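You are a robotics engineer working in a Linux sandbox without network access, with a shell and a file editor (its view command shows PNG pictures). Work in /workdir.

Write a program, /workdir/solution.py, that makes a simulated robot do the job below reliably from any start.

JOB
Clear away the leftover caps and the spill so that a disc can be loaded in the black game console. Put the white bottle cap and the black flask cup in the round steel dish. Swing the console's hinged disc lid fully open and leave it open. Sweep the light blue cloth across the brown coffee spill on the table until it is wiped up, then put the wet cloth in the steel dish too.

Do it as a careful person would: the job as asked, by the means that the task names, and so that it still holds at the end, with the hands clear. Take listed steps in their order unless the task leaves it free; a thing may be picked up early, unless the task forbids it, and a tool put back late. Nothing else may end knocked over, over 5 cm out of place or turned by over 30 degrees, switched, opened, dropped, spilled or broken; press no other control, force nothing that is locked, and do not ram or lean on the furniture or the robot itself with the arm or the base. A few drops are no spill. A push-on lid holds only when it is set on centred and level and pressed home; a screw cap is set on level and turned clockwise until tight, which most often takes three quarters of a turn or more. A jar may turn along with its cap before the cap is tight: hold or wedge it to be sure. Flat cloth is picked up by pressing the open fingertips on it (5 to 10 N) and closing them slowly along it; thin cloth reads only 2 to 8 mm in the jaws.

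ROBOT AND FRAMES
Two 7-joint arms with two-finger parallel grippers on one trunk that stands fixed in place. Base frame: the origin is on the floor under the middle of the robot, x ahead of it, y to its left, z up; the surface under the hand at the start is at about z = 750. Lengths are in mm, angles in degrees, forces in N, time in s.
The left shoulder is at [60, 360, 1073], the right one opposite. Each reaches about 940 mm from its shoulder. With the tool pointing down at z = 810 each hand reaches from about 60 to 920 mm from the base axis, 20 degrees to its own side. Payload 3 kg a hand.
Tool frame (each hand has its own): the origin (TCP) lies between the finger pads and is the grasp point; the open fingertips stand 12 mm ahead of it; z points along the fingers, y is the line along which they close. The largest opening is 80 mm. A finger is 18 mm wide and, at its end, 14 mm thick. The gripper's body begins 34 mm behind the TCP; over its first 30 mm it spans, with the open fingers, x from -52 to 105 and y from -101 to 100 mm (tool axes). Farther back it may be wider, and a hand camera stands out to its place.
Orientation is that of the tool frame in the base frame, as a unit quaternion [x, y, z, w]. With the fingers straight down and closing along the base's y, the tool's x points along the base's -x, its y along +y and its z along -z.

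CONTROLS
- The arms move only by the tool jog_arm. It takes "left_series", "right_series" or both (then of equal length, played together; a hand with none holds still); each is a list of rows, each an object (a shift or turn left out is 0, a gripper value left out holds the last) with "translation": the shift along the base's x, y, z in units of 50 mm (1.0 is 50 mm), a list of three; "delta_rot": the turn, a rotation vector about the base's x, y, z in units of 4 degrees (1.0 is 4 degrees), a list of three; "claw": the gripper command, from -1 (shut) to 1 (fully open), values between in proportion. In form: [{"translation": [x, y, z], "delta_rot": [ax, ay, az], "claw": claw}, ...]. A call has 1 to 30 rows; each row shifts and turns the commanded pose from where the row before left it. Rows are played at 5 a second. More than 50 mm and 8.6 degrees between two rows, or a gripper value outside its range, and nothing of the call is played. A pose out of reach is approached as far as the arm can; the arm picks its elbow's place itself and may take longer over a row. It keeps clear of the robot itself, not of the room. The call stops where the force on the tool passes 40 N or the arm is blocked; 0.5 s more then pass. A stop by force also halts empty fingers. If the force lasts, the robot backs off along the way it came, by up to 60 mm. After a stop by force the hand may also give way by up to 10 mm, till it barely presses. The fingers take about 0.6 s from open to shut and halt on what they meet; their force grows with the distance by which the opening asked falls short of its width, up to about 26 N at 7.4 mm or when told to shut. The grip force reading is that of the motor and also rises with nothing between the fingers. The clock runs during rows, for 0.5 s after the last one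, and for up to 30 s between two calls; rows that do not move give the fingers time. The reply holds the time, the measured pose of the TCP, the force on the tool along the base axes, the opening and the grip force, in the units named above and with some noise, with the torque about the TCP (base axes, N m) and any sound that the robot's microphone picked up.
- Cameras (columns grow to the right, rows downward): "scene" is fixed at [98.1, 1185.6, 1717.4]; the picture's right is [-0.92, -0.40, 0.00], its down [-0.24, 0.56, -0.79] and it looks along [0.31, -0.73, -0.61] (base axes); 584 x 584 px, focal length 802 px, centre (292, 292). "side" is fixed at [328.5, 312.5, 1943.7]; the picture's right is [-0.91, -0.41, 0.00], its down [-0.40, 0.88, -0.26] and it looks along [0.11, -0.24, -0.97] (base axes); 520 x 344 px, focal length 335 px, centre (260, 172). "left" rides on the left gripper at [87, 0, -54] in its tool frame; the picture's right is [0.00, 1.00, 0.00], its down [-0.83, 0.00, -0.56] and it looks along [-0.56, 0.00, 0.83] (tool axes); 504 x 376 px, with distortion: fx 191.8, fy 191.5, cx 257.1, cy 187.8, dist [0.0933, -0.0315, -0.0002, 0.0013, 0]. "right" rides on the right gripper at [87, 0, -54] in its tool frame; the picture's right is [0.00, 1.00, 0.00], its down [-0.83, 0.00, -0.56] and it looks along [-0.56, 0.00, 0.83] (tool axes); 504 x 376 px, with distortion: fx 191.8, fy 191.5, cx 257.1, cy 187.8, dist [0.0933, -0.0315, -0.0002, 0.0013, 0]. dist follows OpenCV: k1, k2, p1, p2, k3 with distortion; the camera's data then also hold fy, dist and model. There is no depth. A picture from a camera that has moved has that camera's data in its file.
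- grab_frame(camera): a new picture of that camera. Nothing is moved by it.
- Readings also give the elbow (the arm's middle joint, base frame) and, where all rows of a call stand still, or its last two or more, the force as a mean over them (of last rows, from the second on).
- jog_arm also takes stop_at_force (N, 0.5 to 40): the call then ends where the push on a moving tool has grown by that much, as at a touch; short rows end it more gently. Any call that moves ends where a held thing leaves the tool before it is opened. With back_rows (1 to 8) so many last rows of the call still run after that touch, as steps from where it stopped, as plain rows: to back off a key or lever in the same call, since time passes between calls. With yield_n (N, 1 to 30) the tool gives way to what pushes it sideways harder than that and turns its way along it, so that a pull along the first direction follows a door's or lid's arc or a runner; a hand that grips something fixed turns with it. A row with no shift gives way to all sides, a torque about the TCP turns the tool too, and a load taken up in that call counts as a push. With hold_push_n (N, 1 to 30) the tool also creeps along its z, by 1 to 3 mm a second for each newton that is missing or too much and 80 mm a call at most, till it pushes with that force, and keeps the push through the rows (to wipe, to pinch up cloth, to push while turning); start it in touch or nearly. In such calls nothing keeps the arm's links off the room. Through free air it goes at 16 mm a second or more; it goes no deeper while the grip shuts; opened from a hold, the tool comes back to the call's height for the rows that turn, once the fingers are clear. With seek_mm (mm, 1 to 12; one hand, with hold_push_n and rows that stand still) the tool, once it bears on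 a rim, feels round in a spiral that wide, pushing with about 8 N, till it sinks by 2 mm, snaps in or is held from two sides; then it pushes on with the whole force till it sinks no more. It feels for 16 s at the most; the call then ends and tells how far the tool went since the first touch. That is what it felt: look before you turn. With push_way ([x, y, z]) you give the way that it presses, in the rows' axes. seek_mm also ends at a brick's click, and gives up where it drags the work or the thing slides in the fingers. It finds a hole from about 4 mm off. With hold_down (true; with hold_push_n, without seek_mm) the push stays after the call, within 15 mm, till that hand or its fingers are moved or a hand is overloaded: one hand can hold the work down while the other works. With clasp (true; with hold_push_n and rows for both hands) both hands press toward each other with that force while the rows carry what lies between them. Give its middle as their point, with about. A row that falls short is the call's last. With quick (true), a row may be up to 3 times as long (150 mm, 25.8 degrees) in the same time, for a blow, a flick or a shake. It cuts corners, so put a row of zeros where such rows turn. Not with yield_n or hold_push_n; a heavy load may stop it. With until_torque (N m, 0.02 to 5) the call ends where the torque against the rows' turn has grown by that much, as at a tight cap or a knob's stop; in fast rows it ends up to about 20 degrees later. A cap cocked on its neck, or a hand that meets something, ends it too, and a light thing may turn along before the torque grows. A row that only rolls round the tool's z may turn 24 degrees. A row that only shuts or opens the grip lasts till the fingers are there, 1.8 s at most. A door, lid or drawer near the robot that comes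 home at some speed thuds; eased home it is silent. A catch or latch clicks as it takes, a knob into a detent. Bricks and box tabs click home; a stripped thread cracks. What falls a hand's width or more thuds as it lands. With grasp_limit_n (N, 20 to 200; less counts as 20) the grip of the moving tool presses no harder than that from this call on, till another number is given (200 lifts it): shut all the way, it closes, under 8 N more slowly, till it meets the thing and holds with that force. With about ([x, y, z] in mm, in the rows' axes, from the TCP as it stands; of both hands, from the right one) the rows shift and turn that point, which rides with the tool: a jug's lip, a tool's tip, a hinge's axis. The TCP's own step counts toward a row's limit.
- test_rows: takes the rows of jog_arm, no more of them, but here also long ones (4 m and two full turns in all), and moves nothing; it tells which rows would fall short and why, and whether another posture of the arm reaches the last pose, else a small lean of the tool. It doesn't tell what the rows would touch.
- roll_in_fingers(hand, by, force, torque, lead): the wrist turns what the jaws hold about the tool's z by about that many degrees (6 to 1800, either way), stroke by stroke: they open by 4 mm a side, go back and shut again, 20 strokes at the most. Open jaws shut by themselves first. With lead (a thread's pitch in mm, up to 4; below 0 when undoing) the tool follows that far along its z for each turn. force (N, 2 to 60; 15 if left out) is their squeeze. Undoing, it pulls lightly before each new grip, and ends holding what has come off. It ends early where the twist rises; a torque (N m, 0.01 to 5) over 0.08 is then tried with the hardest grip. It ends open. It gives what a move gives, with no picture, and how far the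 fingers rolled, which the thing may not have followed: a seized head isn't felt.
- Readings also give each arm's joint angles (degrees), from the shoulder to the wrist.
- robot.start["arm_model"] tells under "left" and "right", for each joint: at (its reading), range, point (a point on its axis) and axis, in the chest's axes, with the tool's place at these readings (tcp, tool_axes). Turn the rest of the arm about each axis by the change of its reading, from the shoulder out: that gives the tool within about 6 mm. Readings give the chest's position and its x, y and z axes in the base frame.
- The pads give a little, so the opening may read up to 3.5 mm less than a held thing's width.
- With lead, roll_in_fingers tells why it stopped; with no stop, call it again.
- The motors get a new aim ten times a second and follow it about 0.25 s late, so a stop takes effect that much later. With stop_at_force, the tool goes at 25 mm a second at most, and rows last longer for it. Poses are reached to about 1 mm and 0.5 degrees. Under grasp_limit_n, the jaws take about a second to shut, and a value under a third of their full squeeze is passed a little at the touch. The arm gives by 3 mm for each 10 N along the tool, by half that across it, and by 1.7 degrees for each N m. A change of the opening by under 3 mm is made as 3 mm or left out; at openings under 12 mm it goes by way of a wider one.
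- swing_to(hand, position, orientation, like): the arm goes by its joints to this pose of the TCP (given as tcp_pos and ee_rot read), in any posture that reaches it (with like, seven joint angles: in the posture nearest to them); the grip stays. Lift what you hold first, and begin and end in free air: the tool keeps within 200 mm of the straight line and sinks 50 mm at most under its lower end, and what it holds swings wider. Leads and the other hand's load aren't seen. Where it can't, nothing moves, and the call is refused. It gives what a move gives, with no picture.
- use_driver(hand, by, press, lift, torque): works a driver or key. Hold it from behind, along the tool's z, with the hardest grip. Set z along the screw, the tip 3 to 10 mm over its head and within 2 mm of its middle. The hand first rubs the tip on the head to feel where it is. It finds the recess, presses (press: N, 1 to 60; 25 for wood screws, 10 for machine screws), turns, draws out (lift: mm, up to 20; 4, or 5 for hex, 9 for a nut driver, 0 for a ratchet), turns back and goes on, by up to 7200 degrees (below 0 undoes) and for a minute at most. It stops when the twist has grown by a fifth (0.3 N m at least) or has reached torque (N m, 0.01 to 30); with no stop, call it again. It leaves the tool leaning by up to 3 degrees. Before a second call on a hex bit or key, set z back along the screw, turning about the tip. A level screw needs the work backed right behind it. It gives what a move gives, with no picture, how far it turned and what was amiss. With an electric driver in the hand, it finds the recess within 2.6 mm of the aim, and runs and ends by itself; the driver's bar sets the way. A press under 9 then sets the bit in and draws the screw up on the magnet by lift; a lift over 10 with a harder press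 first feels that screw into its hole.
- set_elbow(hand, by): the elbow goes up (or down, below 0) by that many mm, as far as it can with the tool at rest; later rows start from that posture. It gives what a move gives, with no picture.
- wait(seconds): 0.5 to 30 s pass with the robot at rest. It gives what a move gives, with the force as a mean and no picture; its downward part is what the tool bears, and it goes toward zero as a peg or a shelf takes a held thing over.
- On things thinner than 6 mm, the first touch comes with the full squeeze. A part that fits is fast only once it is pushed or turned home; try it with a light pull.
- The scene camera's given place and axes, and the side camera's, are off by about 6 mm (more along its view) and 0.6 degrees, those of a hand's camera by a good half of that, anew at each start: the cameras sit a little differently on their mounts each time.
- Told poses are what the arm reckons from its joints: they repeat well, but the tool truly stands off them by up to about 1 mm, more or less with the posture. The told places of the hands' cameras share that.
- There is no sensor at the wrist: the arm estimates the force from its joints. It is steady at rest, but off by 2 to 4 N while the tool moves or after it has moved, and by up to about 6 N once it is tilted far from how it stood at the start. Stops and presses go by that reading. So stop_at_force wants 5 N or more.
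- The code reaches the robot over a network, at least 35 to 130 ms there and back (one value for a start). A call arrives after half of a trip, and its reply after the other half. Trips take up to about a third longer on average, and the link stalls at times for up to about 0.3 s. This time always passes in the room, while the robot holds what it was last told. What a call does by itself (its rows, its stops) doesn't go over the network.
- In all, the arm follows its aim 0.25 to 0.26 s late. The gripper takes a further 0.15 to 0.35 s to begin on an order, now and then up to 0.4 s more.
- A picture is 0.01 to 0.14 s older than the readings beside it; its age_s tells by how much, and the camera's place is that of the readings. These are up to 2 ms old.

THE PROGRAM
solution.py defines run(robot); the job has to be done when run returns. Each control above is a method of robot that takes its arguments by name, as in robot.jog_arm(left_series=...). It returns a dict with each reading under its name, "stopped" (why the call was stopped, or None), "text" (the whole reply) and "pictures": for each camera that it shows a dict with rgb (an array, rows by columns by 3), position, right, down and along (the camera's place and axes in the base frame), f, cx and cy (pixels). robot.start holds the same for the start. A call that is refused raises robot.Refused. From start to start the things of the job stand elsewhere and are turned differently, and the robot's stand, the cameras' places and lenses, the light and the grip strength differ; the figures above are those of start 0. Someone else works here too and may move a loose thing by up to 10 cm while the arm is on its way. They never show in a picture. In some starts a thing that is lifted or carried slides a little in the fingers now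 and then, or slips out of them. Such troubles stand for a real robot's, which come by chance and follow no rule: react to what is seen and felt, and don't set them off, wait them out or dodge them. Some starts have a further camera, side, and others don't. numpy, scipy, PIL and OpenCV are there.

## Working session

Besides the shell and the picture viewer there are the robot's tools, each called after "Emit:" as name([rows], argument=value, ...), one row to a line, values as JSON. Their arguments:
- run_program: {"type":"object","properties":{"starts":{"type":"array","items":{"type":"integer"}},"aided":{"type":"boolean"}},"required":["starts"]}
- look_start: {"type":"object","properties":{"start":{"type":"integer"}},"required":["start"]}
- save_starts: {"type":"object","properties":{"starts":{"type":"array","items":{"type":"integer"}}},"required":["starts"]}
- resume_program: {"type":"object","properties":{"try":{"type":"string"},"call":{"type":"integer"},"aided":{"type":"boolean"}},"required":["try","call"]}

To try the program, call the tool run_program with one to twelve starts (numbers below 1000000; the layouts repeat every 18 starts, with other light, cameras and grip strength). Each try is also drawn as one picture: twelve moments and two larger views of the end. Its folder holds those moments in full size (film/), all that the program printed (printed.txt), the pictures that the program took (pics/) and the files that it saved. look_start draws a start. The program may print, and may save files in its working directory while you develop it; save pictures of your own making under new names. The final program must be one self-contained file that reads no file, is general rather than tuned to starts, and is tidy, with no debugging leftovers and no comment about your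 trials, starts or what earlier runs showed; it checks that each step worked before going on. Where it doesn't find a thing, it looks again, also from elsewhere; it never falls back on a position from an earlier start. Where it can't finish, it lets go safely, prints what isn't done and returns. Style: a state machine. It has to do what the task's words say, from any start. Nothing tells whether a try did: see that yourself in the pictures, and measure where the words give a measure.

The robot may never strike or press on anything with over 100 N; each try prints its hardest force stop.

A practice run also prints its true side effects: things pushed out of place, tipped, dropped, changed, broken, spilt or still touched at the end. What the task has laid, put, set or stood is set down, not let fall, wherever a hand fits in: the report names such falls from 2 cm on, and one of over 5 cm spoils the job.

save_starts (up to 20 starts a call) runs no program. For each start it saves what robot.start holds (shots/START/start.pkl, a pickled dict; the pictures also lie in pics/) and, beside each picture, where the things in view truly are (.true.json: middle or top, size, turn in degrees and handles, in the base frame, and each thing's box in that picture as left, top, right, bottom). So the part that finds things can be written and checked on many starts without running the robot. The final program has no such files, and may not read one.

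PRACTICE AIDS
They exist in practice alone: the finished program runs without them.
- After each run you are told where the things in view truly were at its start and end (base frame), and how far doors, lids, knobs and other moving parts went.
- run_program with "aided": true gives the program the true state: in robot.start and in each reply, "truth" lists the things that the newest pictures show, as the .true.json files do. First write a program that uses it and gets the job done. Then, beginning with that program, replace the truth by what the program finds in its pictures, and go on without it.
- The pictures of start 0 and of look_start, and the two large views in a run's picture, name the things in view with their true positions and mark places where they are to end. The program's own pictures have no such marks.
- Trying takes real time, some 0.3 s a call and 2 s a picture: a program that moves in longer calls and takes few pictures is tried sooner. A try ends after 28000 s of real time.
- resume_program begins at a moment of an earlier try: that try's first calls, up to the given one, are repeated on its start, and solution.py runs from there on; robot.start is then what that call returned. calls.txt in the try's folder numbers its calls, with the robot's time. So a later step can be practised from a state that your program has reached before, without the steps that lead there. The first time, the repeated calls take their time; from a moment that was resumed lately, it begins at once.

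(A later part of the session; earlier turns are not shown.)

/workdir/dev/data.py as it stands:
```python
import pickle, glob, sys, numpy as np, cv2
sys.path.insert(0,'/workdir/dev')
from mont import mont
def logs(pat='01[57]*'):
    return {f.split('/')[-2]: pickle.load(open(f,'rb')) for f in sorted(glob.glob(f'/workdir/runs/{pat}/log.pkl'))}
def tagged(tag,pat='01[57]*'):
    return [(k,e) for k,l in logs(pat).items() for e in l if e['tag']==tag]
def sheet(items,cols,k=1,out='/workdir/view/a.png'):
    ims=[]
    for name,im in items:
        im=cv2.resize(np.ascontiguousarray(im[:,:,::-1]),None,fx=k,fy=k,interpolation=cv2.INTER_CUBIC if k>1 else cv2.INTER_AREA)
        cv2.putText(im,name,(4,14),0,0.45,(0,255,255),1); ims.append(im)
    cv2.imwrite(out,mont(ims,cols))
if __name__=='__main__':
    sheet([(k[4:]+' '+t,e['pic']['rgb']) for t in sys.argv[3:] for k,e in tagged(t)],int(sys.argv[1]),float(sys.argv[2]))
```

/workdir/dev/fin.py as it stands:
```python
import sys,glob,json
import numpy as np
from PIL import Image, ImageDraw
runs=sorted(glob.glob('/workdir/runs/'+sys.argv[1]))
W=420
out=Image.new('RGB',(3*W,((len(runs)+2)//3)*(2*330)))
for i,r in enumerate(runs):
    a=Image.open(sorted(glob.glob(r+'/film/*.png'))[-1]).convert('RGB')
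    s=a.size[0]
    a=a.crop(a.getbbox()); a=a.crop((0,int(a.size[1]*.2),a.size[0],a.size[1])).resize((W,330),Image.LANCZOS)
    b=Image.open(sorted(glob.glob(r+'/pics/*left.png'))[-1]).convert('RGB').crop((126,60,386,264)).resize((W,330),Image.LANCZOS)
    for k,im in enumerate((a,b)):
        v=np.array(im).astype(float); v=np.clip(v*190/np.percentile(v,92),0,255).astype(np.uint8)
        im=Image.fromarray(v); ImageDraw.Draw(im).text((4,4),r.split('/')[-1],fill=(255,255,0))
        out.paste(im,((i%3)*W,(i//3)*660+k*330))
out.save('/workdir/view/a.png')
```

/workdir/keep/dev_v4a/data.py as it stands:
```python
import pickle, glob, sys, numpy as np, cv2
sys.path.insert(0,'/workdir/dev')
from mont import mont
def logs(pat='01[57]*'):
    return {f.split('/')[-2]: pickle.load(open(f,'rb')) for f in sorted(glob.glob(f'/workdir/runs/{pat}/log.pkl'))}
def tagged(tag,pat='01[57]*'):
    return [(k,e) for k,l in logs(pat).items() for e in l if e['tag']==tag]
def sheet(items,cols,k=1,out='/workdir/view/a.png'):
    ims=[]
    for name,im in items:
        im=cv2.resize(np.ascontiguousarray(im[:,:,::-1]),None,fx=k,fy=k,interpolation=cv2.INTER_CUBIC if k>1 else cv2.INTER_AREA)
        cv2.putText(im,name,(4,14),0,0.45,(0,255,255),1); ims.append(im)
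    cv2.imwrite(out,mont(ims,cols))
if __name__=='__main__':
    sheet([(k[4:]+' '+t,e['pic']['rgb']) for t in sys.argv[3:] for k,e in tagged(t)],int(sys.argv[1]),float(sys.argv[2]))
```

View /workdir/view/b.png

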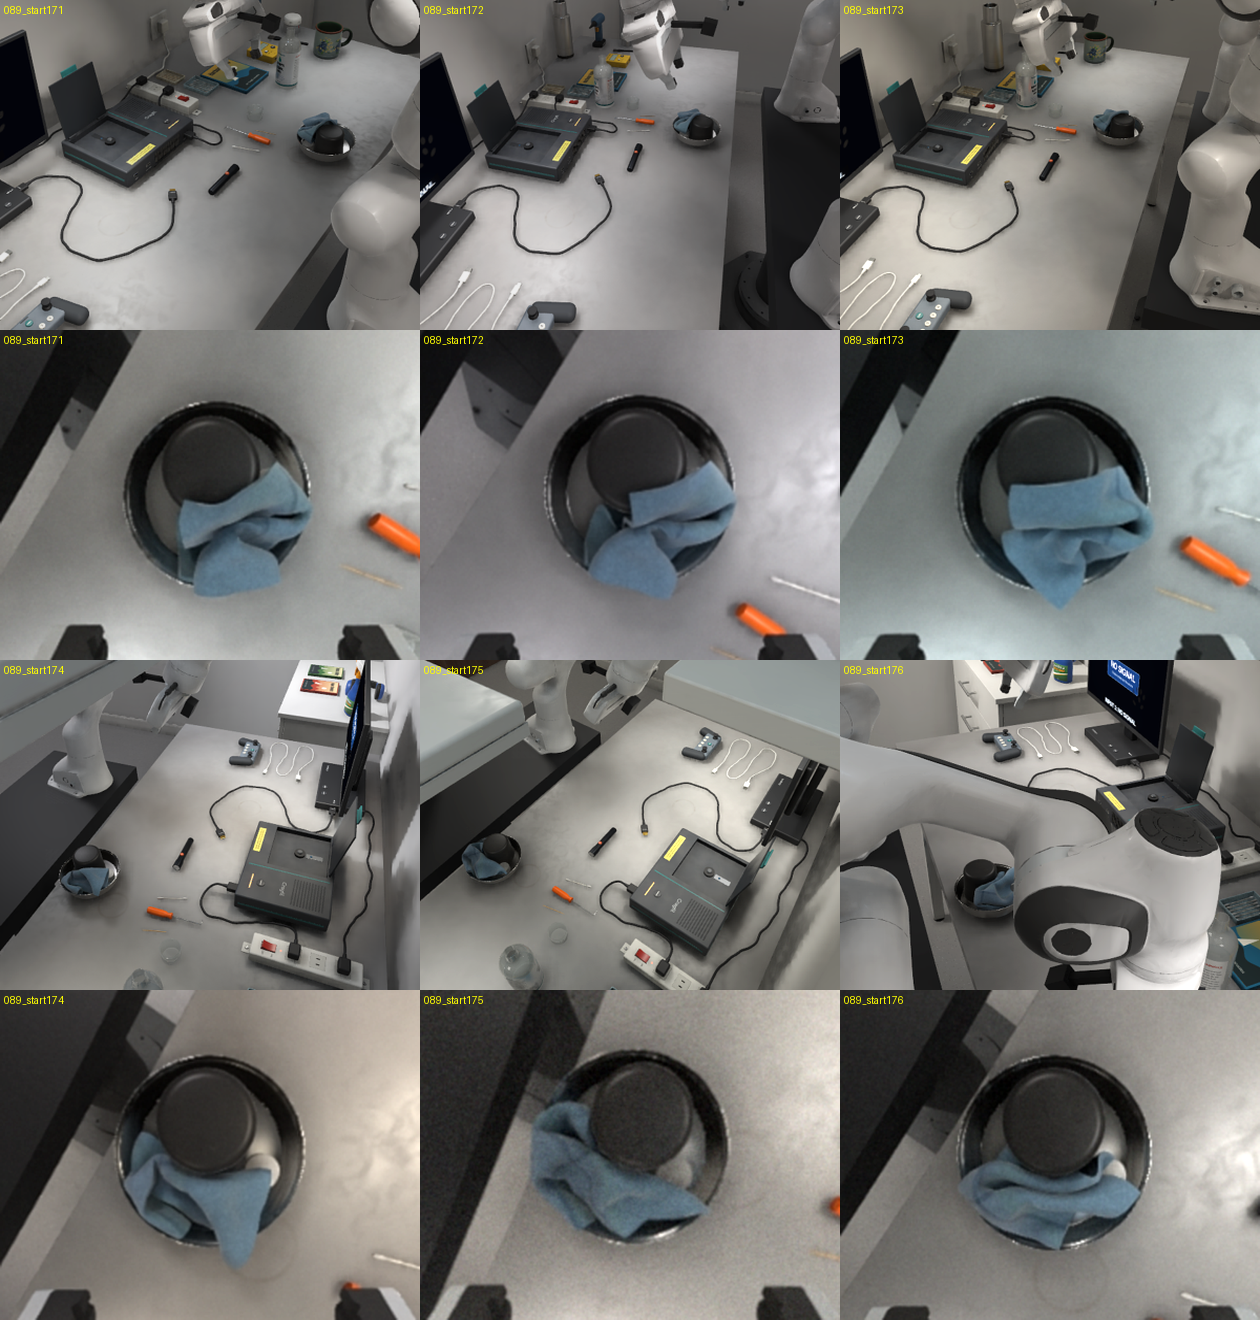

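Emit:
run_program(starts=[177,178,179,180,181,182])

```text
start 177: the program ran to its end; ended at 220 s after 108 calls; force stops 0; side effects: none; picture: runs/090_start177/film.png
truly, at the start (base frame, mm): bottle cap middle [800.0, 220.0, 819.0], turned -90.0 degrees; steel parts dish middle [377.0, 82.0, 771.0], turned -101.0 degrees; flask cup middle [870.0, 270.0, 844.0], turned -90.0 degrees; disc lid middle [846.0, 253.0, 809.0], turned to -0.0 degrees (shut 0.0, open 100.0); microfibre cloth middle [400.0, 478.0, 753.0], its own corners [[304.0, 561.0, 754.0], [316.0, 383.0, 753.0], [495.0, 395.0, 755.0], [484.0, 574.0, 753.0]], 100% lying open; alcohol bottle middle [555.0, -211.0, 846.0], turned 0.0 degrees; hook pick middle [595.0, -5.0, 758.0], turned 1.0 degrees; small glass dish middle [625.0, -95.0, 767.0], turned -90.0 degrees; wooden toothpick middle [565.0, -52.0, 751.0], turned 13.0 degrees; cotton bud middle [570.0, 42.0, 752.0], turned 17.0 degrees; console power plug middle [707.0, 102.0, 779.0], turned -90.0 degrees; console power button middle [772.0, 116.0, 807.0], slid to -0.0 (shut 0.0, open 2.0); torch button middle [545.0, 170.0, 770.0], slid to -0.0 (shut 0.0, open 2.0); console power cord middle [742.0, 46.0, 763.0]; console video plug middle [615.0, 297.0, 755.0], turned -140.0 degrees; pocket torch middle [545.0, 185.0, 760.0], turned -90.0 degrees
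truly, at the end (base frame, mm): bottle cap middle [386.0, 133.0, 773.0], turned -71.0 degrees; steel parts dish middle [373.0, 89.0, 771.0], turned -96.0 degrees; flask cup middle [350.0, 97.0, 797.0], turned -127.0 degrees; disc lid middle [939.0, 254.0, 890.0], turned to 100.0 degrees (shut 0.0, open 100.0); microfibre cloth middle [401.0, 88.0, 794.0], its own corners [[387.0, 83.0, 769.0], [358.0, 79.0, 833.0], [407.0, 71.0, 766.0], [457.0, 64.0, 789.0]], 26% lying open; flowered mug middle [609.0, -570.0, 802.0], turned -131.0 degrees; torch button middle [545.0, 170.0, 770.0], slid to -0.0 (shut 0.0, open 2.0); pocket torch middle [545.0, 185.0, 760.0], turned -90.0 degrees; console video plug middle [615.0, 297.0, 755.0], turned -140.0 degrees; cotton bud middle [570.0, 42.0, 752.0], turned 17.0 degrees
truly, parts that move: disc lid turns from 0 (shut) to 100 (open) degrees: -0 at the start, -0 to 100 on the way, 100 at the end; console power button slides from 0 (shut) to 2 (open) mm: -0 at the start, -0 to -0 on the way, -0 at the end; torch button slides from 0 (shut) to 2 (open) mm: -0 at the start, -0 to -0 on the way, -0 at the end; power strip switch turns from -12 (shut) to 12 (open) degrees: 12 at the start, 12 to 12 on the way, 12 at the end; monitor power button slides from 0 (shut) to 2 (open) mm: -0 at the start, -0 to -0 on the way, -0 at the end; monitor screen turns from -3 (shut) to 12 (open) degrees: -0 at the start, -0 to -0 on the way, -0 at the end; disc spindle turns from 0 (shut) to 360 (open) degrees: 0 at the start, 0 to 0 on the way, 0 at the end; right thumb stick turns from 0 (shut) to 20 (open) degrees: 0 at the start, 0 to 0 on the way, 0 at the end
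All done.

start 178: the program ran to its end; ended at 229 s after 110 calls; force stops 0; side effects: none; picture: runs/090_start178/film.png
truly, at the start (base frame, mm): bottle cap middle [750.0, 170.0, 819.0], turned -90.0 degrees; steel parts dish middle [375.0, -205.0, 771.0], turned 0.0 degrees; flask cup middle [820.0, 220.0, 844.0], turned -90.0 degrees; disc lid middle [796.0, 203.0, 809.0], turned to -0.0 degrees (shut 0.0, open 100.0); microfibre cloth middle [350.0, 428.0, 753.0], its own corners [[254.0, 511.0, 754.0], [266.0, 333.0, 753.0], [445.0, 345.0, 755.0], [434.0, 524.0, 753.0]], 100% lying open; alcohol bottle middle [675.0, -145.0, 846.0], turned -63.0 degrees; hook pick middle [545.0, -55.0, 758.0], turned 1.0 degrees; console video plug middle [565.0, 247.0, 755.0], turned -140.0 degrees; wooden toothpick middle [515.0, -102.0, 751.0], turned 13.0 degrees; small glass dish middle [575.0, -145.0, 767.0], turned -90.0 degrees; cotton bud middle [520.0, -8.0, 752.0], turned 17.0 degrees
truly, at the end (base frame, mm): bottle cap middle [414.0, -179.0, 773.0], turned -130.0 degrees; steel parts dish middle [374.0, -204.0, 771.0], turned 0.0 degrees; flask cup middle [359.0, -184.0, 797.0], turned -148.0 degrees; disc lid middle [890.0, 203.0, 890.0], turned to 100.0 degrees (shut 0.0, open 100.0); microfibre cloth middle [379.0, -233.0, 794.0], its own corners [[423.0, -199.0, 780.0], [390.0, -229.0, 767.0], [410.0, -252.0, 768.0], [444.0, -207.0, 807.0]], 22% lying open; flowered mug middle [559.0, -620.0, 802.0], turned -132.0 degrees; pocket torch middle [495.0, 135.0, 760.0], turned -90.0 degrees; console video plug middle [565.0, 247.0, 755.0], turned -140.0 degrees
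truly, parts that move: disc lid turns from 0 (shut) to 100 (open) degrees: -0 at the start, -0 to 100 on the way, 100 at the end; console power button slides from 0 (shut) to 2 (open) mm: -0 at the start, -0 to -0 on the way, -0 at the end; torch button slides from 0 (shut) to 2 (open) mm: -0 at the start, -0 to -0 on the way, -0 at the end; blue case lid turns from 0 (shut) to 178 (open) degrees: -0 at the start, -0 to -0 on the way, -0 at the end; tester switch slides from 0 (shut) to 12 (open) mm: 0 at the start, 0 to 0 on the way, 0 at the end; power strip switch turns from -12 (shut) to 12 (open) degrees: 12 at the start, 12 to 12 on the way, 12 at the end; monitor power button slides from 0 (shut) to 2 (open) mm: -0 at the start, -0 to -0 on the way, -0 at the end; disc spindle turns from 0 (shut) to 360 (open) degrees: -0 at the start, -0 to -0 on the way, -0 at the end
All done.

start 179: the program ran to its end; ended at 211 s after 107 calls; force stops 0; side effects: none; picture: runs/090_start179/film.png
truly, at the start (base frame, mm): bottle cap middle [750.0, 170.0, 819.0], turned -90.0 degrees; steel parts dish middle [371.0, -71.0, 771.0], turned -76.0 degrees; flask cup middle [820.0, 220.0, 844.0], turned -90.0 degrees; disc lid middle [796.0, 203.0, 809.0], turned to -0.0 degrees (shut 0.0, open 100.0); microfibre cloth middle [350.0, 428.0, 753.0], its own corners [[254.0, 511.0, 754.0], [266.0, 333.0, 753.0], [445.0, 345.0, 755.0], [434.0, 524.0, 753.0]], 100% lying open; alcohol bottle middle [569.0, -257.0, 846.0], turned -133.0 degrees; hook pick middle [545.0, -55.0, 758.0], turned 1.0 degrees; small glass dish middle [575.0, -145.0, 767.0], turned -90.0 degrees; cotton bud middle [520.0, -8.0, 752.0], turned 17.0 degrees; wooden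 toothpick middle [515.0, -102.0, 751.0], turned 13.0 degrees; console power plug middle [657.0, 52.0, 779.0], turned -90.0 degrees; right thumb stick middle [557.0, 641.0, 791.0], turned to 0.0 degrees (shut 0.0, open 20.0); console power button middle [722.0, 66.0, 807.0], slid to -0.0 (shut 0.0, open 2.0); torch button middle [495.0, 120.0, 770.0], slid to -0.0 (shut 0.0, open 2.0); right stick dome middle [557.0, 641.0, 778.0], turned to 0.0 degrees (shut 0.0, open 20.0); console power cord middle [692.0, -4.0, 763.0]
truly, at the end (base frame, mm): bottle cap middle [394.0, -24.0, 773.0], turned -53.0 degrees; steel parts dish middle [367.0, -63.0, 771.0], turned -71.0 degrees; flask cup middle [348.0, -47.0, 797.0], turned -133.0 degrees; disc lid middle [890.0, 203.0, 890.0], turned to 100.0 degrees (shut 0.0, open 100.0); microfibre cloth middle [397.0, -72.0, 791.0], its own corners [[375.0, -81.0, 766.0], [365.0, -70.0, 839.0], [392.0, -86.0, 766.0], [444.0, -104.0, 791.0]], 22% lying open; flowered mug middle [559.0, -620.0, 802.0], turned -131.0 degrees; torch button middle [495.0, 120.0, 770.0], slid to -0.0 (shut 0.0, open 2.0); pocket torch middle [495.0, 135.0, 760.0], turned -90.0 degrees; console video plug middle [565.0, 247.0, 755.0], turned -140.0 degrees; alcohol bottle middle [569.0, -257.0, 846.0], turned -133.0 degrees; cotton bud middle [520.0, -8.0, 752.0], turned 17.0 degrees
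truly, parts that move: disc lid turns from 0 (shut) to 100 (open) degrees: -0 at the start, -0 to 100 on the way, 100 at the end; right thumb stick turns from 0 (shut) to 20 (open) degrees: 0 at the start, 0 to 0 on the way, 0 at the end; console power button slides from 0 (shut) to 2 (open) mm: -0 at the start, -0 to -0 on the way, -0 at the end; torch button slides from 0 (shut) to 2 (open) mm: -0 at the start, -0 to -0 on the way, -0 at the end; right stick dome turns from 0 (shut) to 20 (open) degrees: 0 at the start, 0 to 0 on the way, 0 at the end; number four button slides from 0 (shut) to 2 (open) mm: -0 at the start, -0 to -0 on the way, -0 at the end; number three button slides from 0 (shut) to 2 (open) mm: -0 at the start, -0 to -0 on the way, -0 at the end; link button slides from 0 (shut) to 2 (open) mm: -0 at the start, -0 to -0 on the way, -0 at the end
All done.

start 180: the program ran to its end; ended at 217 s after 103 calls; force stops 0; side effects: none; picture: runs/090_start180/film.png
truly, at the start (base frame, mm): bottle cap middle [750.0, 220.0, 819.0], turned -90.0 degrees; steel parts dish middle [298.0, -114.0, 771.0], turned -105.0 degrees; flask cup middle [820.0, 270.0, 844.0], turned -90.0 degrees; disc lid middle [796.0, 253.0, 809.0], turned to -0.0 degrees (shut 0.0, open 100.0); microfibre cloth middle [350.0, 478.0, 753.0], its own corners [[254.0, 561.0, 754.0], [266.0, 383.0, 753.0], [445.0, 395.0, 755.0], [434.0, 574.0, 753.0]], 100% lying open; alcohol bottle middle [571.0, -226.0, 846.0], turned -29.0 degrees; hook pick middle [545.0, -5.0, 758.0], turned 1.0 degrees; small glass dish middle [575.0, -95.0, 767.0], turned -90.0 degrees; wooden toothpick middle [515.0, -52.0, 751.0], turned 13.0 degrees; cotton bud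 middle [520.0, 42.0, 752.0], turned 17.0 degrees; console power plug middle [657.0, 102.0, 779.0], turned -90.0 degrees; console power button middle [722.0, 116.0, 807.0], slid to -0.0 (shut 0.0, open 2.0); console power cord middle [692.0, 46.0, 763.0]; torch button middle [495.0, 170.0, 770.0], slid to -0.0 (shut 0.0, open 2.0); power strip switch middle [772.0, -25.0, 783.0], turned to 12.0 degrees (shut -12.0, open 12.0); pocket torch middle [495.0, 185.0, 760.0], turned -90.0 degrees
truly, at the end (base frame, mm): bottle cap middle [343.0, -98.0, 773.0], turned -149.0 degrees; steel parts dish middle [298.0, -112.0, 771.0], turned -108.0 degrees; flask cup middle [285.0, -91.0, 797.0], turned -149.0 degrees; disc lid middle [890.0, 253.0, 890.0], turned to 100.0 degrees (shut 0.0, open 100.0); microfibre cloth middle [297.0, -141.0, 803.0], its own corners [[326.0, -79.0, 775.0], [292.0, -116.0, 846.0], [326.0, -149.0, 767.0], [372.0, -144.0, 792.0]], 26% lying open; flowered mug middle [559.0, -570.0, 802.0], turned -131.0 degrees; torch button middle [495.0, 170.0, 770.0], slid to -0.0 (shut 0.0, open 2.0); pocket torch middle [495.0, 185.0, 760.0], turned -90.0 degrees; console video plug middle [565.0, 297.0, 755.0], turned -140.0 degrees; cotton bud middle [520.0, 42.0, 752.0], turned 17.0 degrees; console power plug middle [657.0, 102.0, 779.0], turned -90.0 degrees; hook pick middle [545.0, -5.0, 758.0], turned 1.0 degrees; console power button middle [722.0, 116.0, 807.0], slid to -0.0 (shut 0.0, open 2.0)
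truly, parts that move: disc lid turns from 0 (shut) to 100 (open) degrees: -0 at the start, -0 to 100 on the way, 100 at the end; console power button slides from 0 (shut) to 2 (open) mm: -0 at the start, -0 to -0 on the way, -0 at the end; torch button slides from 0 (shut) to 2 (open) mm: -0 at the start, -0 to -0 on the way, -0 at the end; power strip switch turns from -12 (shut) to 12 (open) degrees: 12 at the start, 12 to 12 on the way, 12 at the end; blue case lid turns from 0 (shut) to 178 (open) degrees: -0 at the start, -0 to -0 on the way, -0 at the end; monitor power button slides from 0 (shut) to 2 (open) mm: -0 at the start, -0 to -0 on the way, -0 at the end; disc spindle turns from 0 (shut) to 360 (open) degrees: 0 at the start, 0 to 0 on the way, 0 at the end; number four button slides from 0 (shut) to 2 (open) mm: -0 at the start, -0 to -0 on the way, -0 at the end
All done.

start 181: the program ran to its end; ended at 216 s after 106 calls; force stops 0; side effects: none; picture: runs/090_start181/film.png
truly, at the start (base frame, mm): bottle cap middle [750.0, 220.0, 819.0], turned -90.0 degrees; steel parts dish middle [313.0, -23.0, 771.0], turned -128.0 degrees; flask cup middle [820.0, 270.0, 844.0], turned -90.0 degrees; disc lid middle [796.0, 253.0, 809.0], turned to -0.0 degrees (shut 0.0, open 100.0); microfibre cloth middle [350.0, 478.0, 753.0], its own corners [[254.0, 561.0, 754.0], [266.0, 383.0, 753.0], [445.0, 395.0, 755.0], [434.0, 574.0, 753.0]], 100% lying open; alcohol bottle middle [500.0, -190.0, 846.0], turned 60.0 degrees; right thumb stick middle [557.0, 691.0, 791.0], turned to 0.0 degrees (shut 0.0, open 20.0); right stick dome middle [557.0, 691.0, 778.0], turned to -0.0 degrees (shut 0.0, open 20.0); number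 four button middle [532.0, 706.0, 779.0], slid to -0.0 (shut 0.0, open 2.0); number three button middle [532.0, 725.0, 779.0], slid to -0.0 (shut 0.0, open 2.0); hook pick middle [545.0, -5.0, 758.0], turned 1.0 degrees; small glass dish middle [575.0, -95.0, 767.0], turned -90.0 degrees; wooden toothpick middle [515.0, -52.0, 751.0], turned 13.0 degrees; number two button middle [532.0, 744.0, 779.0], slid to -0.0 (shut 0.0, open 2.0); link button middle [556.0, 735.0, 779.0], slid to -0.0 (shut 0.0, open 2.0); cotton bud middle [520.0, 42.0, 752.0], turned 17.0 degrees
truly, at the end (base frame, mm): bottle cap middle [349.0, -10.0, 773.0], turned -100.0 degrees; steel parts dish middle [309.0, -17.0, 771.0], turned -127.0 degrees; flask cup middle [295.0, 3.0, 797.0], turned -136.0 degrees; disc lid middle [890.0, 253.0, 890.0], turned to 100.0 degrees (shut 0.0, open 100.0); microfibre cloth middle [305.0, -52.0, 787.0], its own corners [[315.0, -48.0, 766.0], [284.0, -35.0, 797.0], [361.0, -49.0, 773.0], [352.0, 8.0, 795.0]], 23% lying open; flowered mug middle [559.0, -570.0, 802.0], turned -132.0 degrees; torch button middle [495.0, 170.0, 770.0], slid to -0.0 (shut 0.0, open 2.0); pocket torch middle [495.0, 185.0, 760.0], turned -90.0 degrees; console video plug middle [565.0, 297.0, 755.0], turned -140.0 degrees; cotton bud middle [520.0, 42.0, 752.0], turned 17.0 degrees; console power plug middle [657.0, 102.0, 779.0], turned -90.0 degrees; hook pick middle [545.0, -5.0, 758.0], turned 1.0 degrees; console power button middle [722.0, 116.0, 807.0], slid to -0.0 (shut 0.0, open 2.0)
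truly, parts that move: disc lid turns from 0 (shut) to 100 (open) degrees: -0 at the start, -0 to 100 on the way, 100 at the end; right thumb stick turns from 0 (shut) to 20 (open) degrees: 0 at the start, 0 to 0 on the way, 0 at the end; right stick dome turns from 0 (shut) to 20 (open) degrees: -0 at the start, -0 to -0 on the way, -0 at the end; number four button slides from 0 (shut) to 2 (open) mm: -0 at the start, -0 to -0 on the way, -0 at the end; number three button slides from 0 (shut) to 2 (open) mm: -0 at the start, -0 to -0 on the way, -0 at the end; number two button slides from 0 (shut) to 2 (open) mm: -0 at the start, -0 to -0 on the way, -0 at the end; link button slides from 0 (shut) to 2 (open) mm: -0 at the start, -0 to -0 on the way, -0 at the end; number one button slides from 0 (shut) to 2 (open) mm: -0 at the start, -0 to -0 on the way, -0 at the end
All done.

start 182: the program ran to its end; ended at 266 s after 119 calls; force stops 0; side effects: none; picture: runs/090_start182/film.png
truly, at the start (base frame, mm): bottle cap middle [750.0, 220.0, 819.0], turned -90.0 degrees; steel parts dish middle [310.0, 0.0, 771.0], turned -21.0 degrees; flask cup middle [820.0, 270.0, 844.0], turned -90.0 degrees; disc lid middle [796.0, 253.0, 809.0], turned to -0.0 degrees (shut 0.0, open 100.0); microfibre cloth middle [350.0, 478.0, 753.0], its own corners [[254.0, 561.0, 754.0], [266.0, 383.0, 753.0], [445.0, 395.0, 755.0], [434.0, 574.0, 753.0]], 100% lying open; alcohol bottle middle [495.0, -180.0, 846.0], turned -122.0 degrees; hook pick middle [545.0, -5.0, 758.0], turned 1.0 degrees; wooden toothpick middle [515.0, -52.0, 751.0], turned 13.0 degrees; cotton bud middle [520.0, 42.0, 752.0], turned 17.0 degrees; small glass dish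 middle [575.0, -95.0, 767.0], turned -90.0 degrees; console power plug middle [657.0, 102.0, 779.0], turned -90.0 degrees; console power button middle [722.0, 116.0, 807.0], slid to -0.0 (shut 0.0, open 2.0); pocket torch middle [495.0, 185.0, 760.0], turned -90.0 degrees; console power cord middle [692.0, 46.0, 763.0]
truly, at the end (base frame, mm): bottle cap middle [348.0, 31.0, 773.0], turned -94.0 degrees; steel parts dish middle [307.0, 9.0, 771.0], turned -17.0 degrees; flask cup middle [288.0, 25.0, 797.0], turned -140.0 degrees; disc lid middle [890.0, 253.0, 890.0], turned to 100.0 degrees (shut 0.0, open 100.0); microfibre cloth middle [335.0, -1.0, 792.0], its own corners [[313.0, -16.0, 766.0], [300.0, 9.0, 841.0], [299.0, -60.0, 798.0], [374.0, -43.0, 789.0]], 24% lying open; flowered mug middle [559.0, -570.0, 802.0], turned -131.0 degrees; torch button middle [495.0, 170.0, 770.0], slid to -0.0 (shut 0.0, open 2.0); pocket torch middle [495.0, 185.0, 760.0], turned -90.0 degrees; console video plug middle [565.0, 297.0, 755.0], turned -140.0 degrees; cotton bud middle [520.0, 42.0, 752.0], turned 17.0 degrees; console power plug middle [657.0, 102.0, 779.0], turned -90.0 degrees; hook pick middle [545.0, -5.0, 758.0], turned 1.0 degrees; console power button middle [722.0, 116.0, 807.0], slid to -0.0 (shut 0.0, open 2.0)
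truly, parts that move: disc lid turns from 0 (shut) to 100 (open) degrees: -0 at the start, -0 to 100 on the way, 100 at the end; console power button slides from 0 (shut) to 2 (open) mm: -0 at the start, -0 to -0 on the way, -0 at the end; torch button slides from 0 (shut) to 2 (open) mm: -0 at the start, -0 to -0 on the way, -0 at the end; power strip switch turns from -12 (shut) to 12 (open) degrees: 12 at the start, 12 to 12 on the way, 12 at the end; monitor power button slides from 0 (shut) to 2 (open) mm: -0 at the start, -0 to -0 on the way, -0 at the end; monitor screen turns from -3 (shut) to 12 (open) degrees: -0 at the start, -0 to -0 on the way, -0 at the end; disc spindle turns from 0 (shut) to 360 (open) degrees: -0 at the start, -0 to -0 on the way, -0 at the end; right thumb stick turns from 0 (shut) to 20 (open) degrees: 0 at the start, 0 to 0 on the way, 0 at the end
put_cap: stopped in row 3 (left hand): the held thing left the tool; the commanded pose is now the measured one
take_corner: the cloth is not in the fingers
All done.
```

```bash
cd /workdir && cmp solution.py keep/solution_v7_final.py && python3 dev/fin.py '090*' && cat runs/090_start182/printed.txt && ls runs/090_start182 runs/090_start182/pics | head -70
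```

```text
put_cap: stopped in row 3 (left hand): the held thing left the tool; the commanded pose is now the measured one
take_corner: the cloth is not in the fingers
All done.
runs/090_start182:
calls.txt
film
film.png
pics
printed.txt
solution.py

runs/090_start182/pics:
000_left.json
000_left.png
000_right.json
000_right.png
000_scene.json
000_scene.png
000_side.json
000_side.png
004_left.json
004_left.png
007_left.json
007_left.png
009_left.json
009_left.png
012_left.json
012_left.png
015_left.json
015_left.png
024_left.json
024_left.png
033_left.json
033_left.png
036_left.json
036_left.png
039_left.json
039_left.png
048_left.json
048_left.png
058_left.json
058_left.png
061_left.json
061_left.png
063_left.json
063_left.png
083_left.json
083_left.png
086_left.json
086_left.png
088_left.json
088_left.png
102_left.json
102_left.png
105_left.json
105_left.png
107_left.json
107_left.png
118_left.json
118_left.png
120_left.json
120_left.png
130_left.json
130_left.png
138_left.json
138_left.png
145_left.json
145_left.png
```

View /workdir/view/a.png

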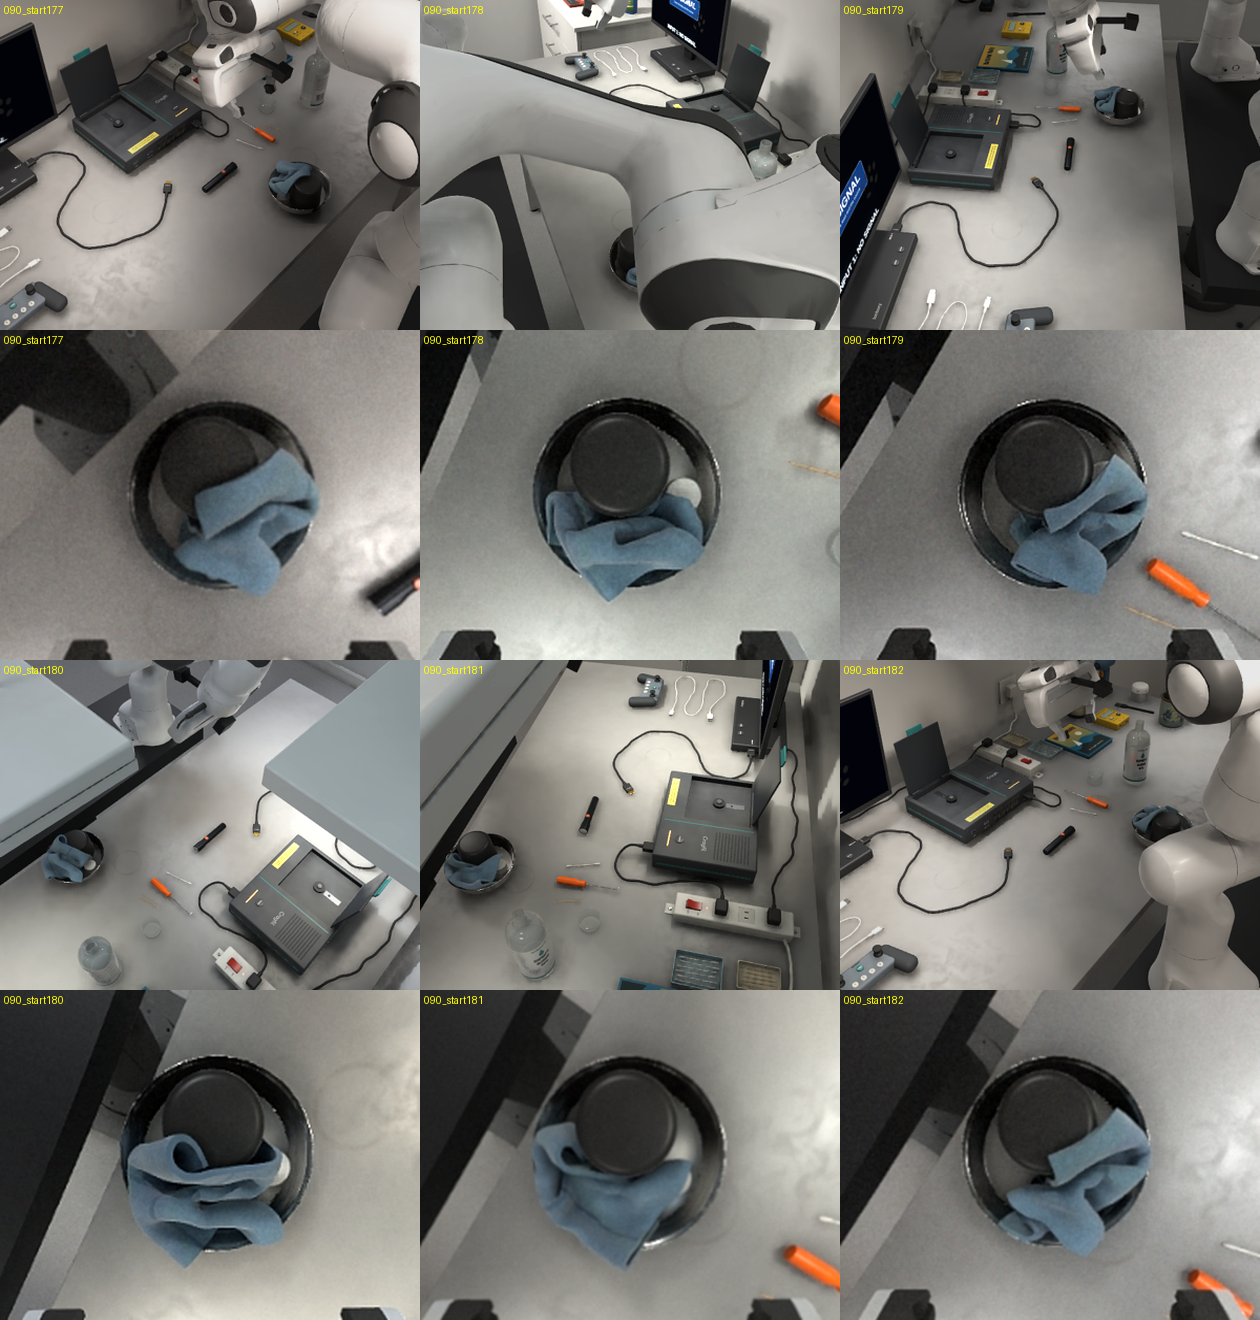

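View /workdir/runs/090_start182/film.png

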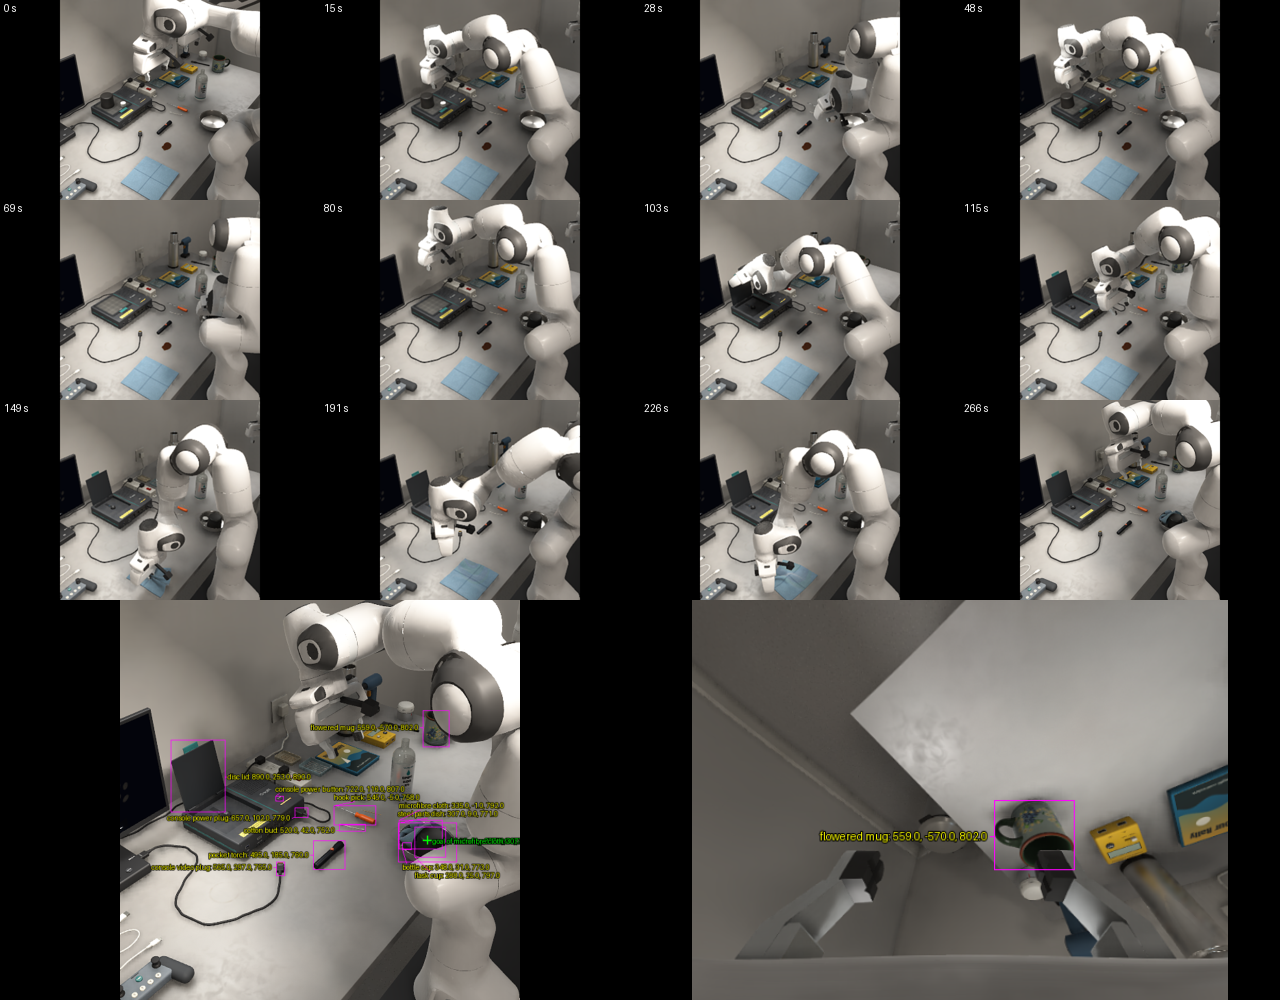

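```bash
cd /workdir && sed -n 14,34p runs/090_start182/calls.txt | cut -c1-170; cat dev/sh.py; for r in 089_start176 090_start178; do ls runs/$r/pics | grep left.png | tr '\n' ' '; echo; done
```

```text
14 21.8 s jog_arm
15 23.6 s jog_arm
16 24.6 s jog_arm
17 28.1 s jog_arm
18 30.2 s jog_arm
19 30.3 s grab_frame
20 32.6 s jog_arm
21 34.0 s jog_arm
22 34.8 s jog_arm
23 36.0 s jog_arm
24 42.7 s jog_arm
25 44.3 s jog_arm
26 44.4 s grab_frame
27 48.1 s jog_arm
28 48.1 s grab_frame
29 48.7 s test_rows
30 50.5 s jog_arm
31 50.6 s grab_frame
32 51.8 s jog_arm
33 54.8 s jog_arm
34 56.5 s jog_arm
import sys; sys.path.insert(0,'/workdir/dev')
from data import *
from PIL import Image
items=[]
for a in sys.argv[1:]:
    r,idx=a.split(':'); fs=sorted(glob.glob(f'/workdir/runs/{r}*/pics/*left.png'))
    items+=[(r+' '+fs[int(i)].split('/')[-1][:3],np.array(Image.open(fs[int(i)]).convert('RGB'))) for i in idx.split(',')]
sheet(items,3,1)
000_left.png 004_left.png 006_left.png 009_left.png 011_left.png 013_left.png 017_left.png 026_left.png 035_left.png 037_left.png 041_left.png 050_left.png 059_left.png 061_left.png 064_left.png 082_left.png 084_left.png 086_left.png 101_left.png 104_left.png 106_left.png 116_left.png 124_left.png 131_left.png 
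000_left.png 004_left.png 006_left.png 009_left.png 011_left.png 014_left.png 017_left.png 026_left.png 035_left.png 037_left.png 041_left.png 050_left.png 059_left.png 061_left.png 064_left.png 084_left.png 087_left.png 089_left.png 103_left.png 106_left.png 108_left.png 118_left.png 127_left.png 134_left.png 
```

```bash
cd /workdir && python3 dev/sh.py 089_start176:16,18,19 090_start178:16,18,19 090_start182:5,6,7
```

```text
(no output)
```

View /workdir/view/a.png

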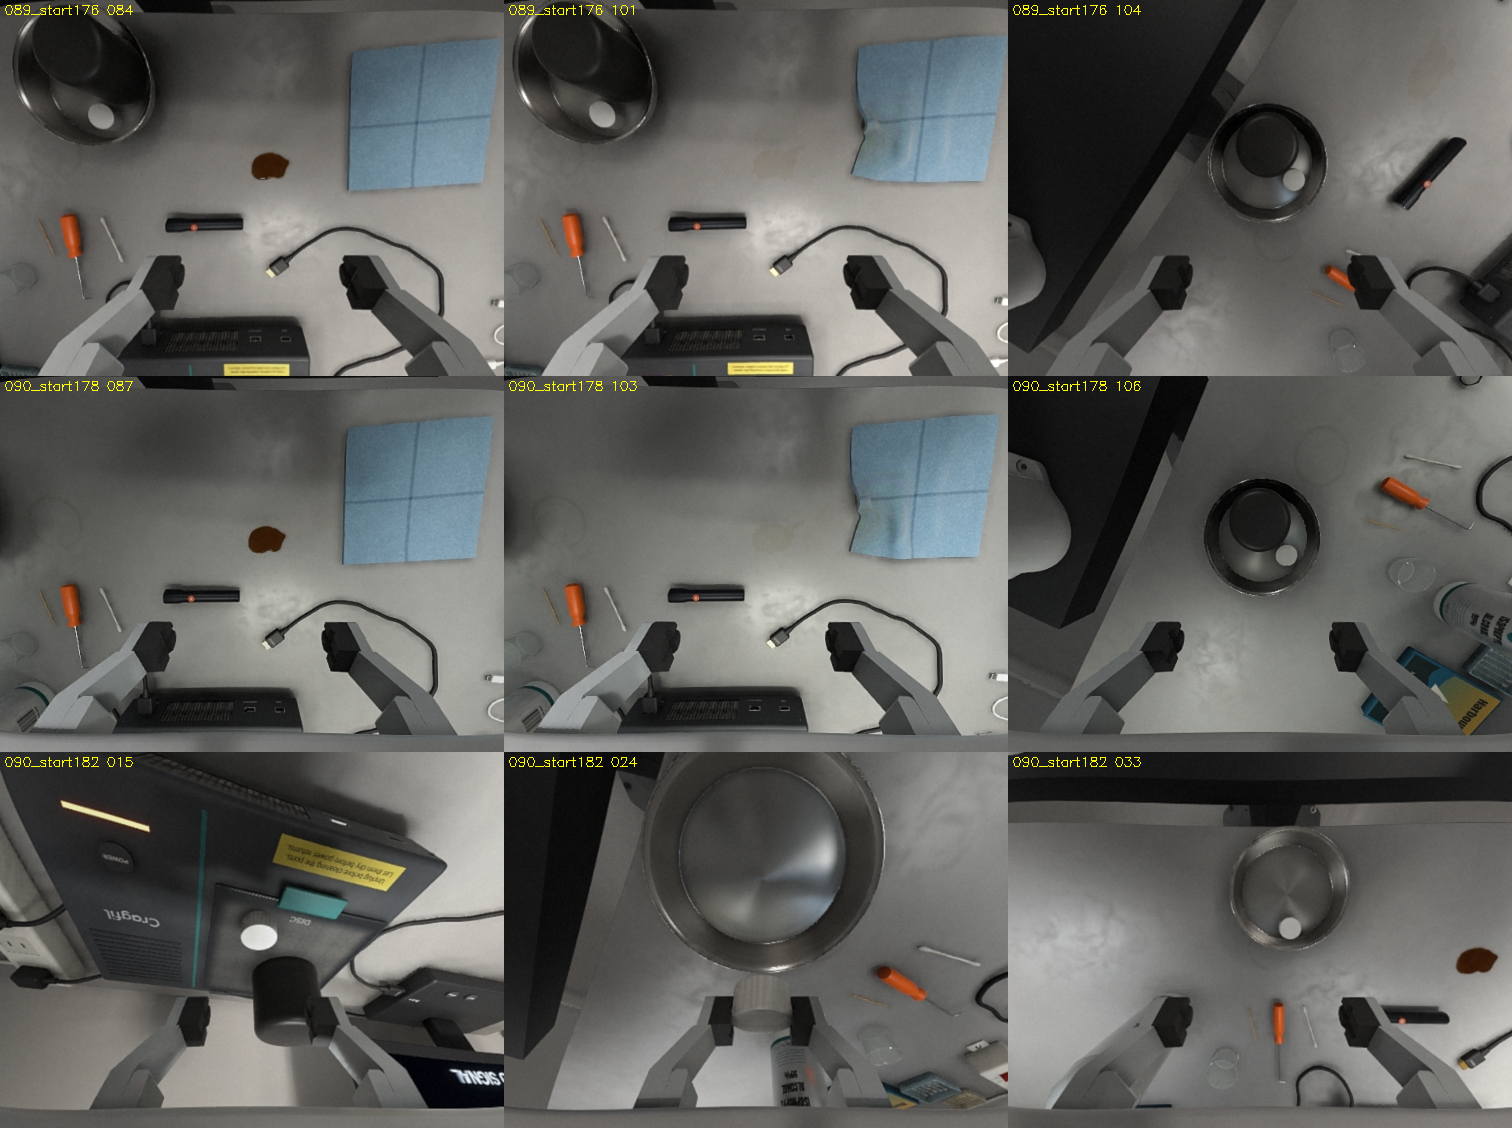

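```bash
cd /workdir && cat dev/exp.sh dev/p_exp.py dev/e18.py; sed -n 76,100p runs/089_start176/calls.txt; grep -n "def find_spill" -A22 dev/p_see.py; ls dev/*.md notes* 2>/dev/null
```

```text
#!/bin/sh
cd /workdir; cat dev/p_head.py dev/p_see.py dev/p_arm.py dev/p_job.py dev/p_exp.py $1 > solution.py; python3 -m py_compile solution.py

# ---- experiment harness
import pickle, glob, json, os
from PIL import Image
CORNER = 40
def restore(robot, only=''):
    job = Job(robot); best = None
    for f in sorted(glob.glob('/workdir/runs/*/log.pkl')):
        if f.split('/')[-2] < '018' or only not in f: continue
        l = pickle.load(open(f, 'rb'))
        if not l or l[0]['tag'] != 'prepare': continue
        for i, e in enumerate(l):
            d = np.linalg.norm(e['pos'] - job.arm.pos)
            if best is None or d < best[0]: best = (d, f, l, i)
    d, f, l, i = best; print('restored', f.split('/')[-2], i, l[i]['tag'], round(d, 2))
    job.camera.calibrate(l[0]['pic']); job.places = dict(l[i]['places'])
    e = [e for e in l[:i + 1] if e['found'].get('console') is not None][-1]
    job.console = find_console(View(e['pic'], job.camera, e['gap']), e['found']['console'], 140, 0.6)
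    job.free_side = bearing(job.places['dish'] - SHOULDER)
    if job.arm.gap < 78: job.arm.opening = 0
    job.name = f.split('/')[-2][-3:]
    return job
def snap(job, name, cam='scene'):
    p = job.robot.grab_frame(camera=cam)['pictures'][cam]
    pickle.dump(dict(pic=p, pos=job.arm.pos, quat=job.arm.rot.as_quat(), places=job.places), open(f'{name}.pkl', 'wb'))
def top(job, name):
    d = job.sight('dish'); v = job.view
    im = v.read(v.rgb, grid(d, DISH_RIM, 130, 0.7))[::-1, ::-1]
    im = np.ascontiguousarray(np.clip(im * (170 / np.percentile(im, 90)), 0, 255).astype(np.uint8))
    cv2.circle(im, (im.shape[1] // 2,) * 2, 107, (255, 255, 0), 1)
    pts = np.vstack([b.points for b in v.blobs(BLUE, DISH_RIM, d, 150, 2)]) - d; r = np.linalg.norm(pts[:, :2], axis=1)
    text = '%s %s in %d out %d max %d' % (job.name, name, 4 * (r < 78).sum(), 4 * (r >= 78).sum(), r.max()); print(text)
    cv2.putText(im, text, (4, 14), 0, 0.5, (255, 255, 0), 1); Image.fromarray(im).save(f'top_{name}.png')

def which(robot, starts, batch='040'):
    p = np.array(robot.start['left_tcp_pos']); rgb = robot.start['pictures']['left']['rgb'].astype(float)
    def d(s):
        l = pickle.load(open(f'/workdir/runs/{batch}_start{s}/log.pkl', 'rb'))
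        return min(np.abs(e['pic']['rgb'] - rgb).mean() for e in l)
    return min(starts, key=d)
def loadpic(f):
    p = json.load(open(f[:-3] + 'json')); p['rgb'] = np.array(Image.open(f).convert('RGB')); return p
def setup166(robot):
    job = Job(robot); job.camera.calibrate(loadpic('/workdir/runs/081_start166/pics/004_left.png'))
    job.console = Console(np.array([716., 153, 817]), 0); job.places = {'dish': np.array([290., -217, 0]), 'cap': np.array([650., 34, 750]), 'cup': np.array([820., 170, 811])}
    job.arm.first_joints = [-11.7, -17.8, -1.8, 121.2, -0.6, 76.6, -13.3]
    return job

def watch(job):
    f0, a0 = job.free_cap, job.aim_at_cap
    def aim_at_cap(p, o, t):
        r = a0(p, o, t); print('  aim', p.round(), o, r, job.axes['cap']); return r
    job.aim_at_cap = aim_at_cap
def run(robot):
    job = setup166(robot); watch(job)
    del job.todo[next(iter(job.todo))]
    for k in list(job.todo)[1:]: del job.todo[k]
    job.prepare = job.take_cap
    job.run()
76 145.1 s jog_arm
77 147.3 s jog_arm
78 148.5 s jog_arm
79 152.0 s jog_arm
80 152.0 s grab_frame
81 154.5 s jog_arm
82 154.5 s grab_frame
83 157.8 s jog_arm
84 157.9 s grab_frame
85 158.1 s test_rows
86 160.2 s jog_arm
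87 168.4 s jog_arm
88 170.1 s jog_arm
89 177.5 s jog_arm
90 180.9 s jog_arm
91 184.3 s jog_arm
92 184.4 s grab_frame
93 186.5 s jog_arm
94 193.9 s jog_arm
95 197.8 s jog_arm
96 198.9 s jog_arm
97 201.1 s jog_arm
98 203.5 s jog_arm
99 203.6 s grab_frame
100 203.8 s test_rows
294:def find_spill(view, near, reach, step, least_area):
295-    """Coffee is brown: of the hue of orange things, but darker than the table round it."""
296-    for blob in view.blobs(BROWN, TABLE, near, reach, step):
297-        red = np.median(view.read(view.rgb, blob.points[None])[0, :, 0])
298-        table = np.percentile(view.read(view.grey, grid(blob.centre, TABLE, 60, 4)), 70)
299-        if least_area < blob.area < 12000 and red < 0.8 * table:
300-            return blob
301-    return None
302-
303-
304-def lid_angle(view, console):
305-    """How far the lid stands open, told by where on its arc the teal tab shows; None if nowhere."""
306-    angles = np.arange(-8, 116)
307-    across = np.arange(-18, 19, 4)[:, None] * unit(console.heading + 90)
308-    points = np.array([console.on_lid(angle, TAB_TO_HINGE + 2, 4) + across for angle in angles])
309-    teal = view.shows(TEAL, points).mean(1) > 0.6
310-    return float(np.median(angles[teal])) if teal.any() else None
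311-
312-
```

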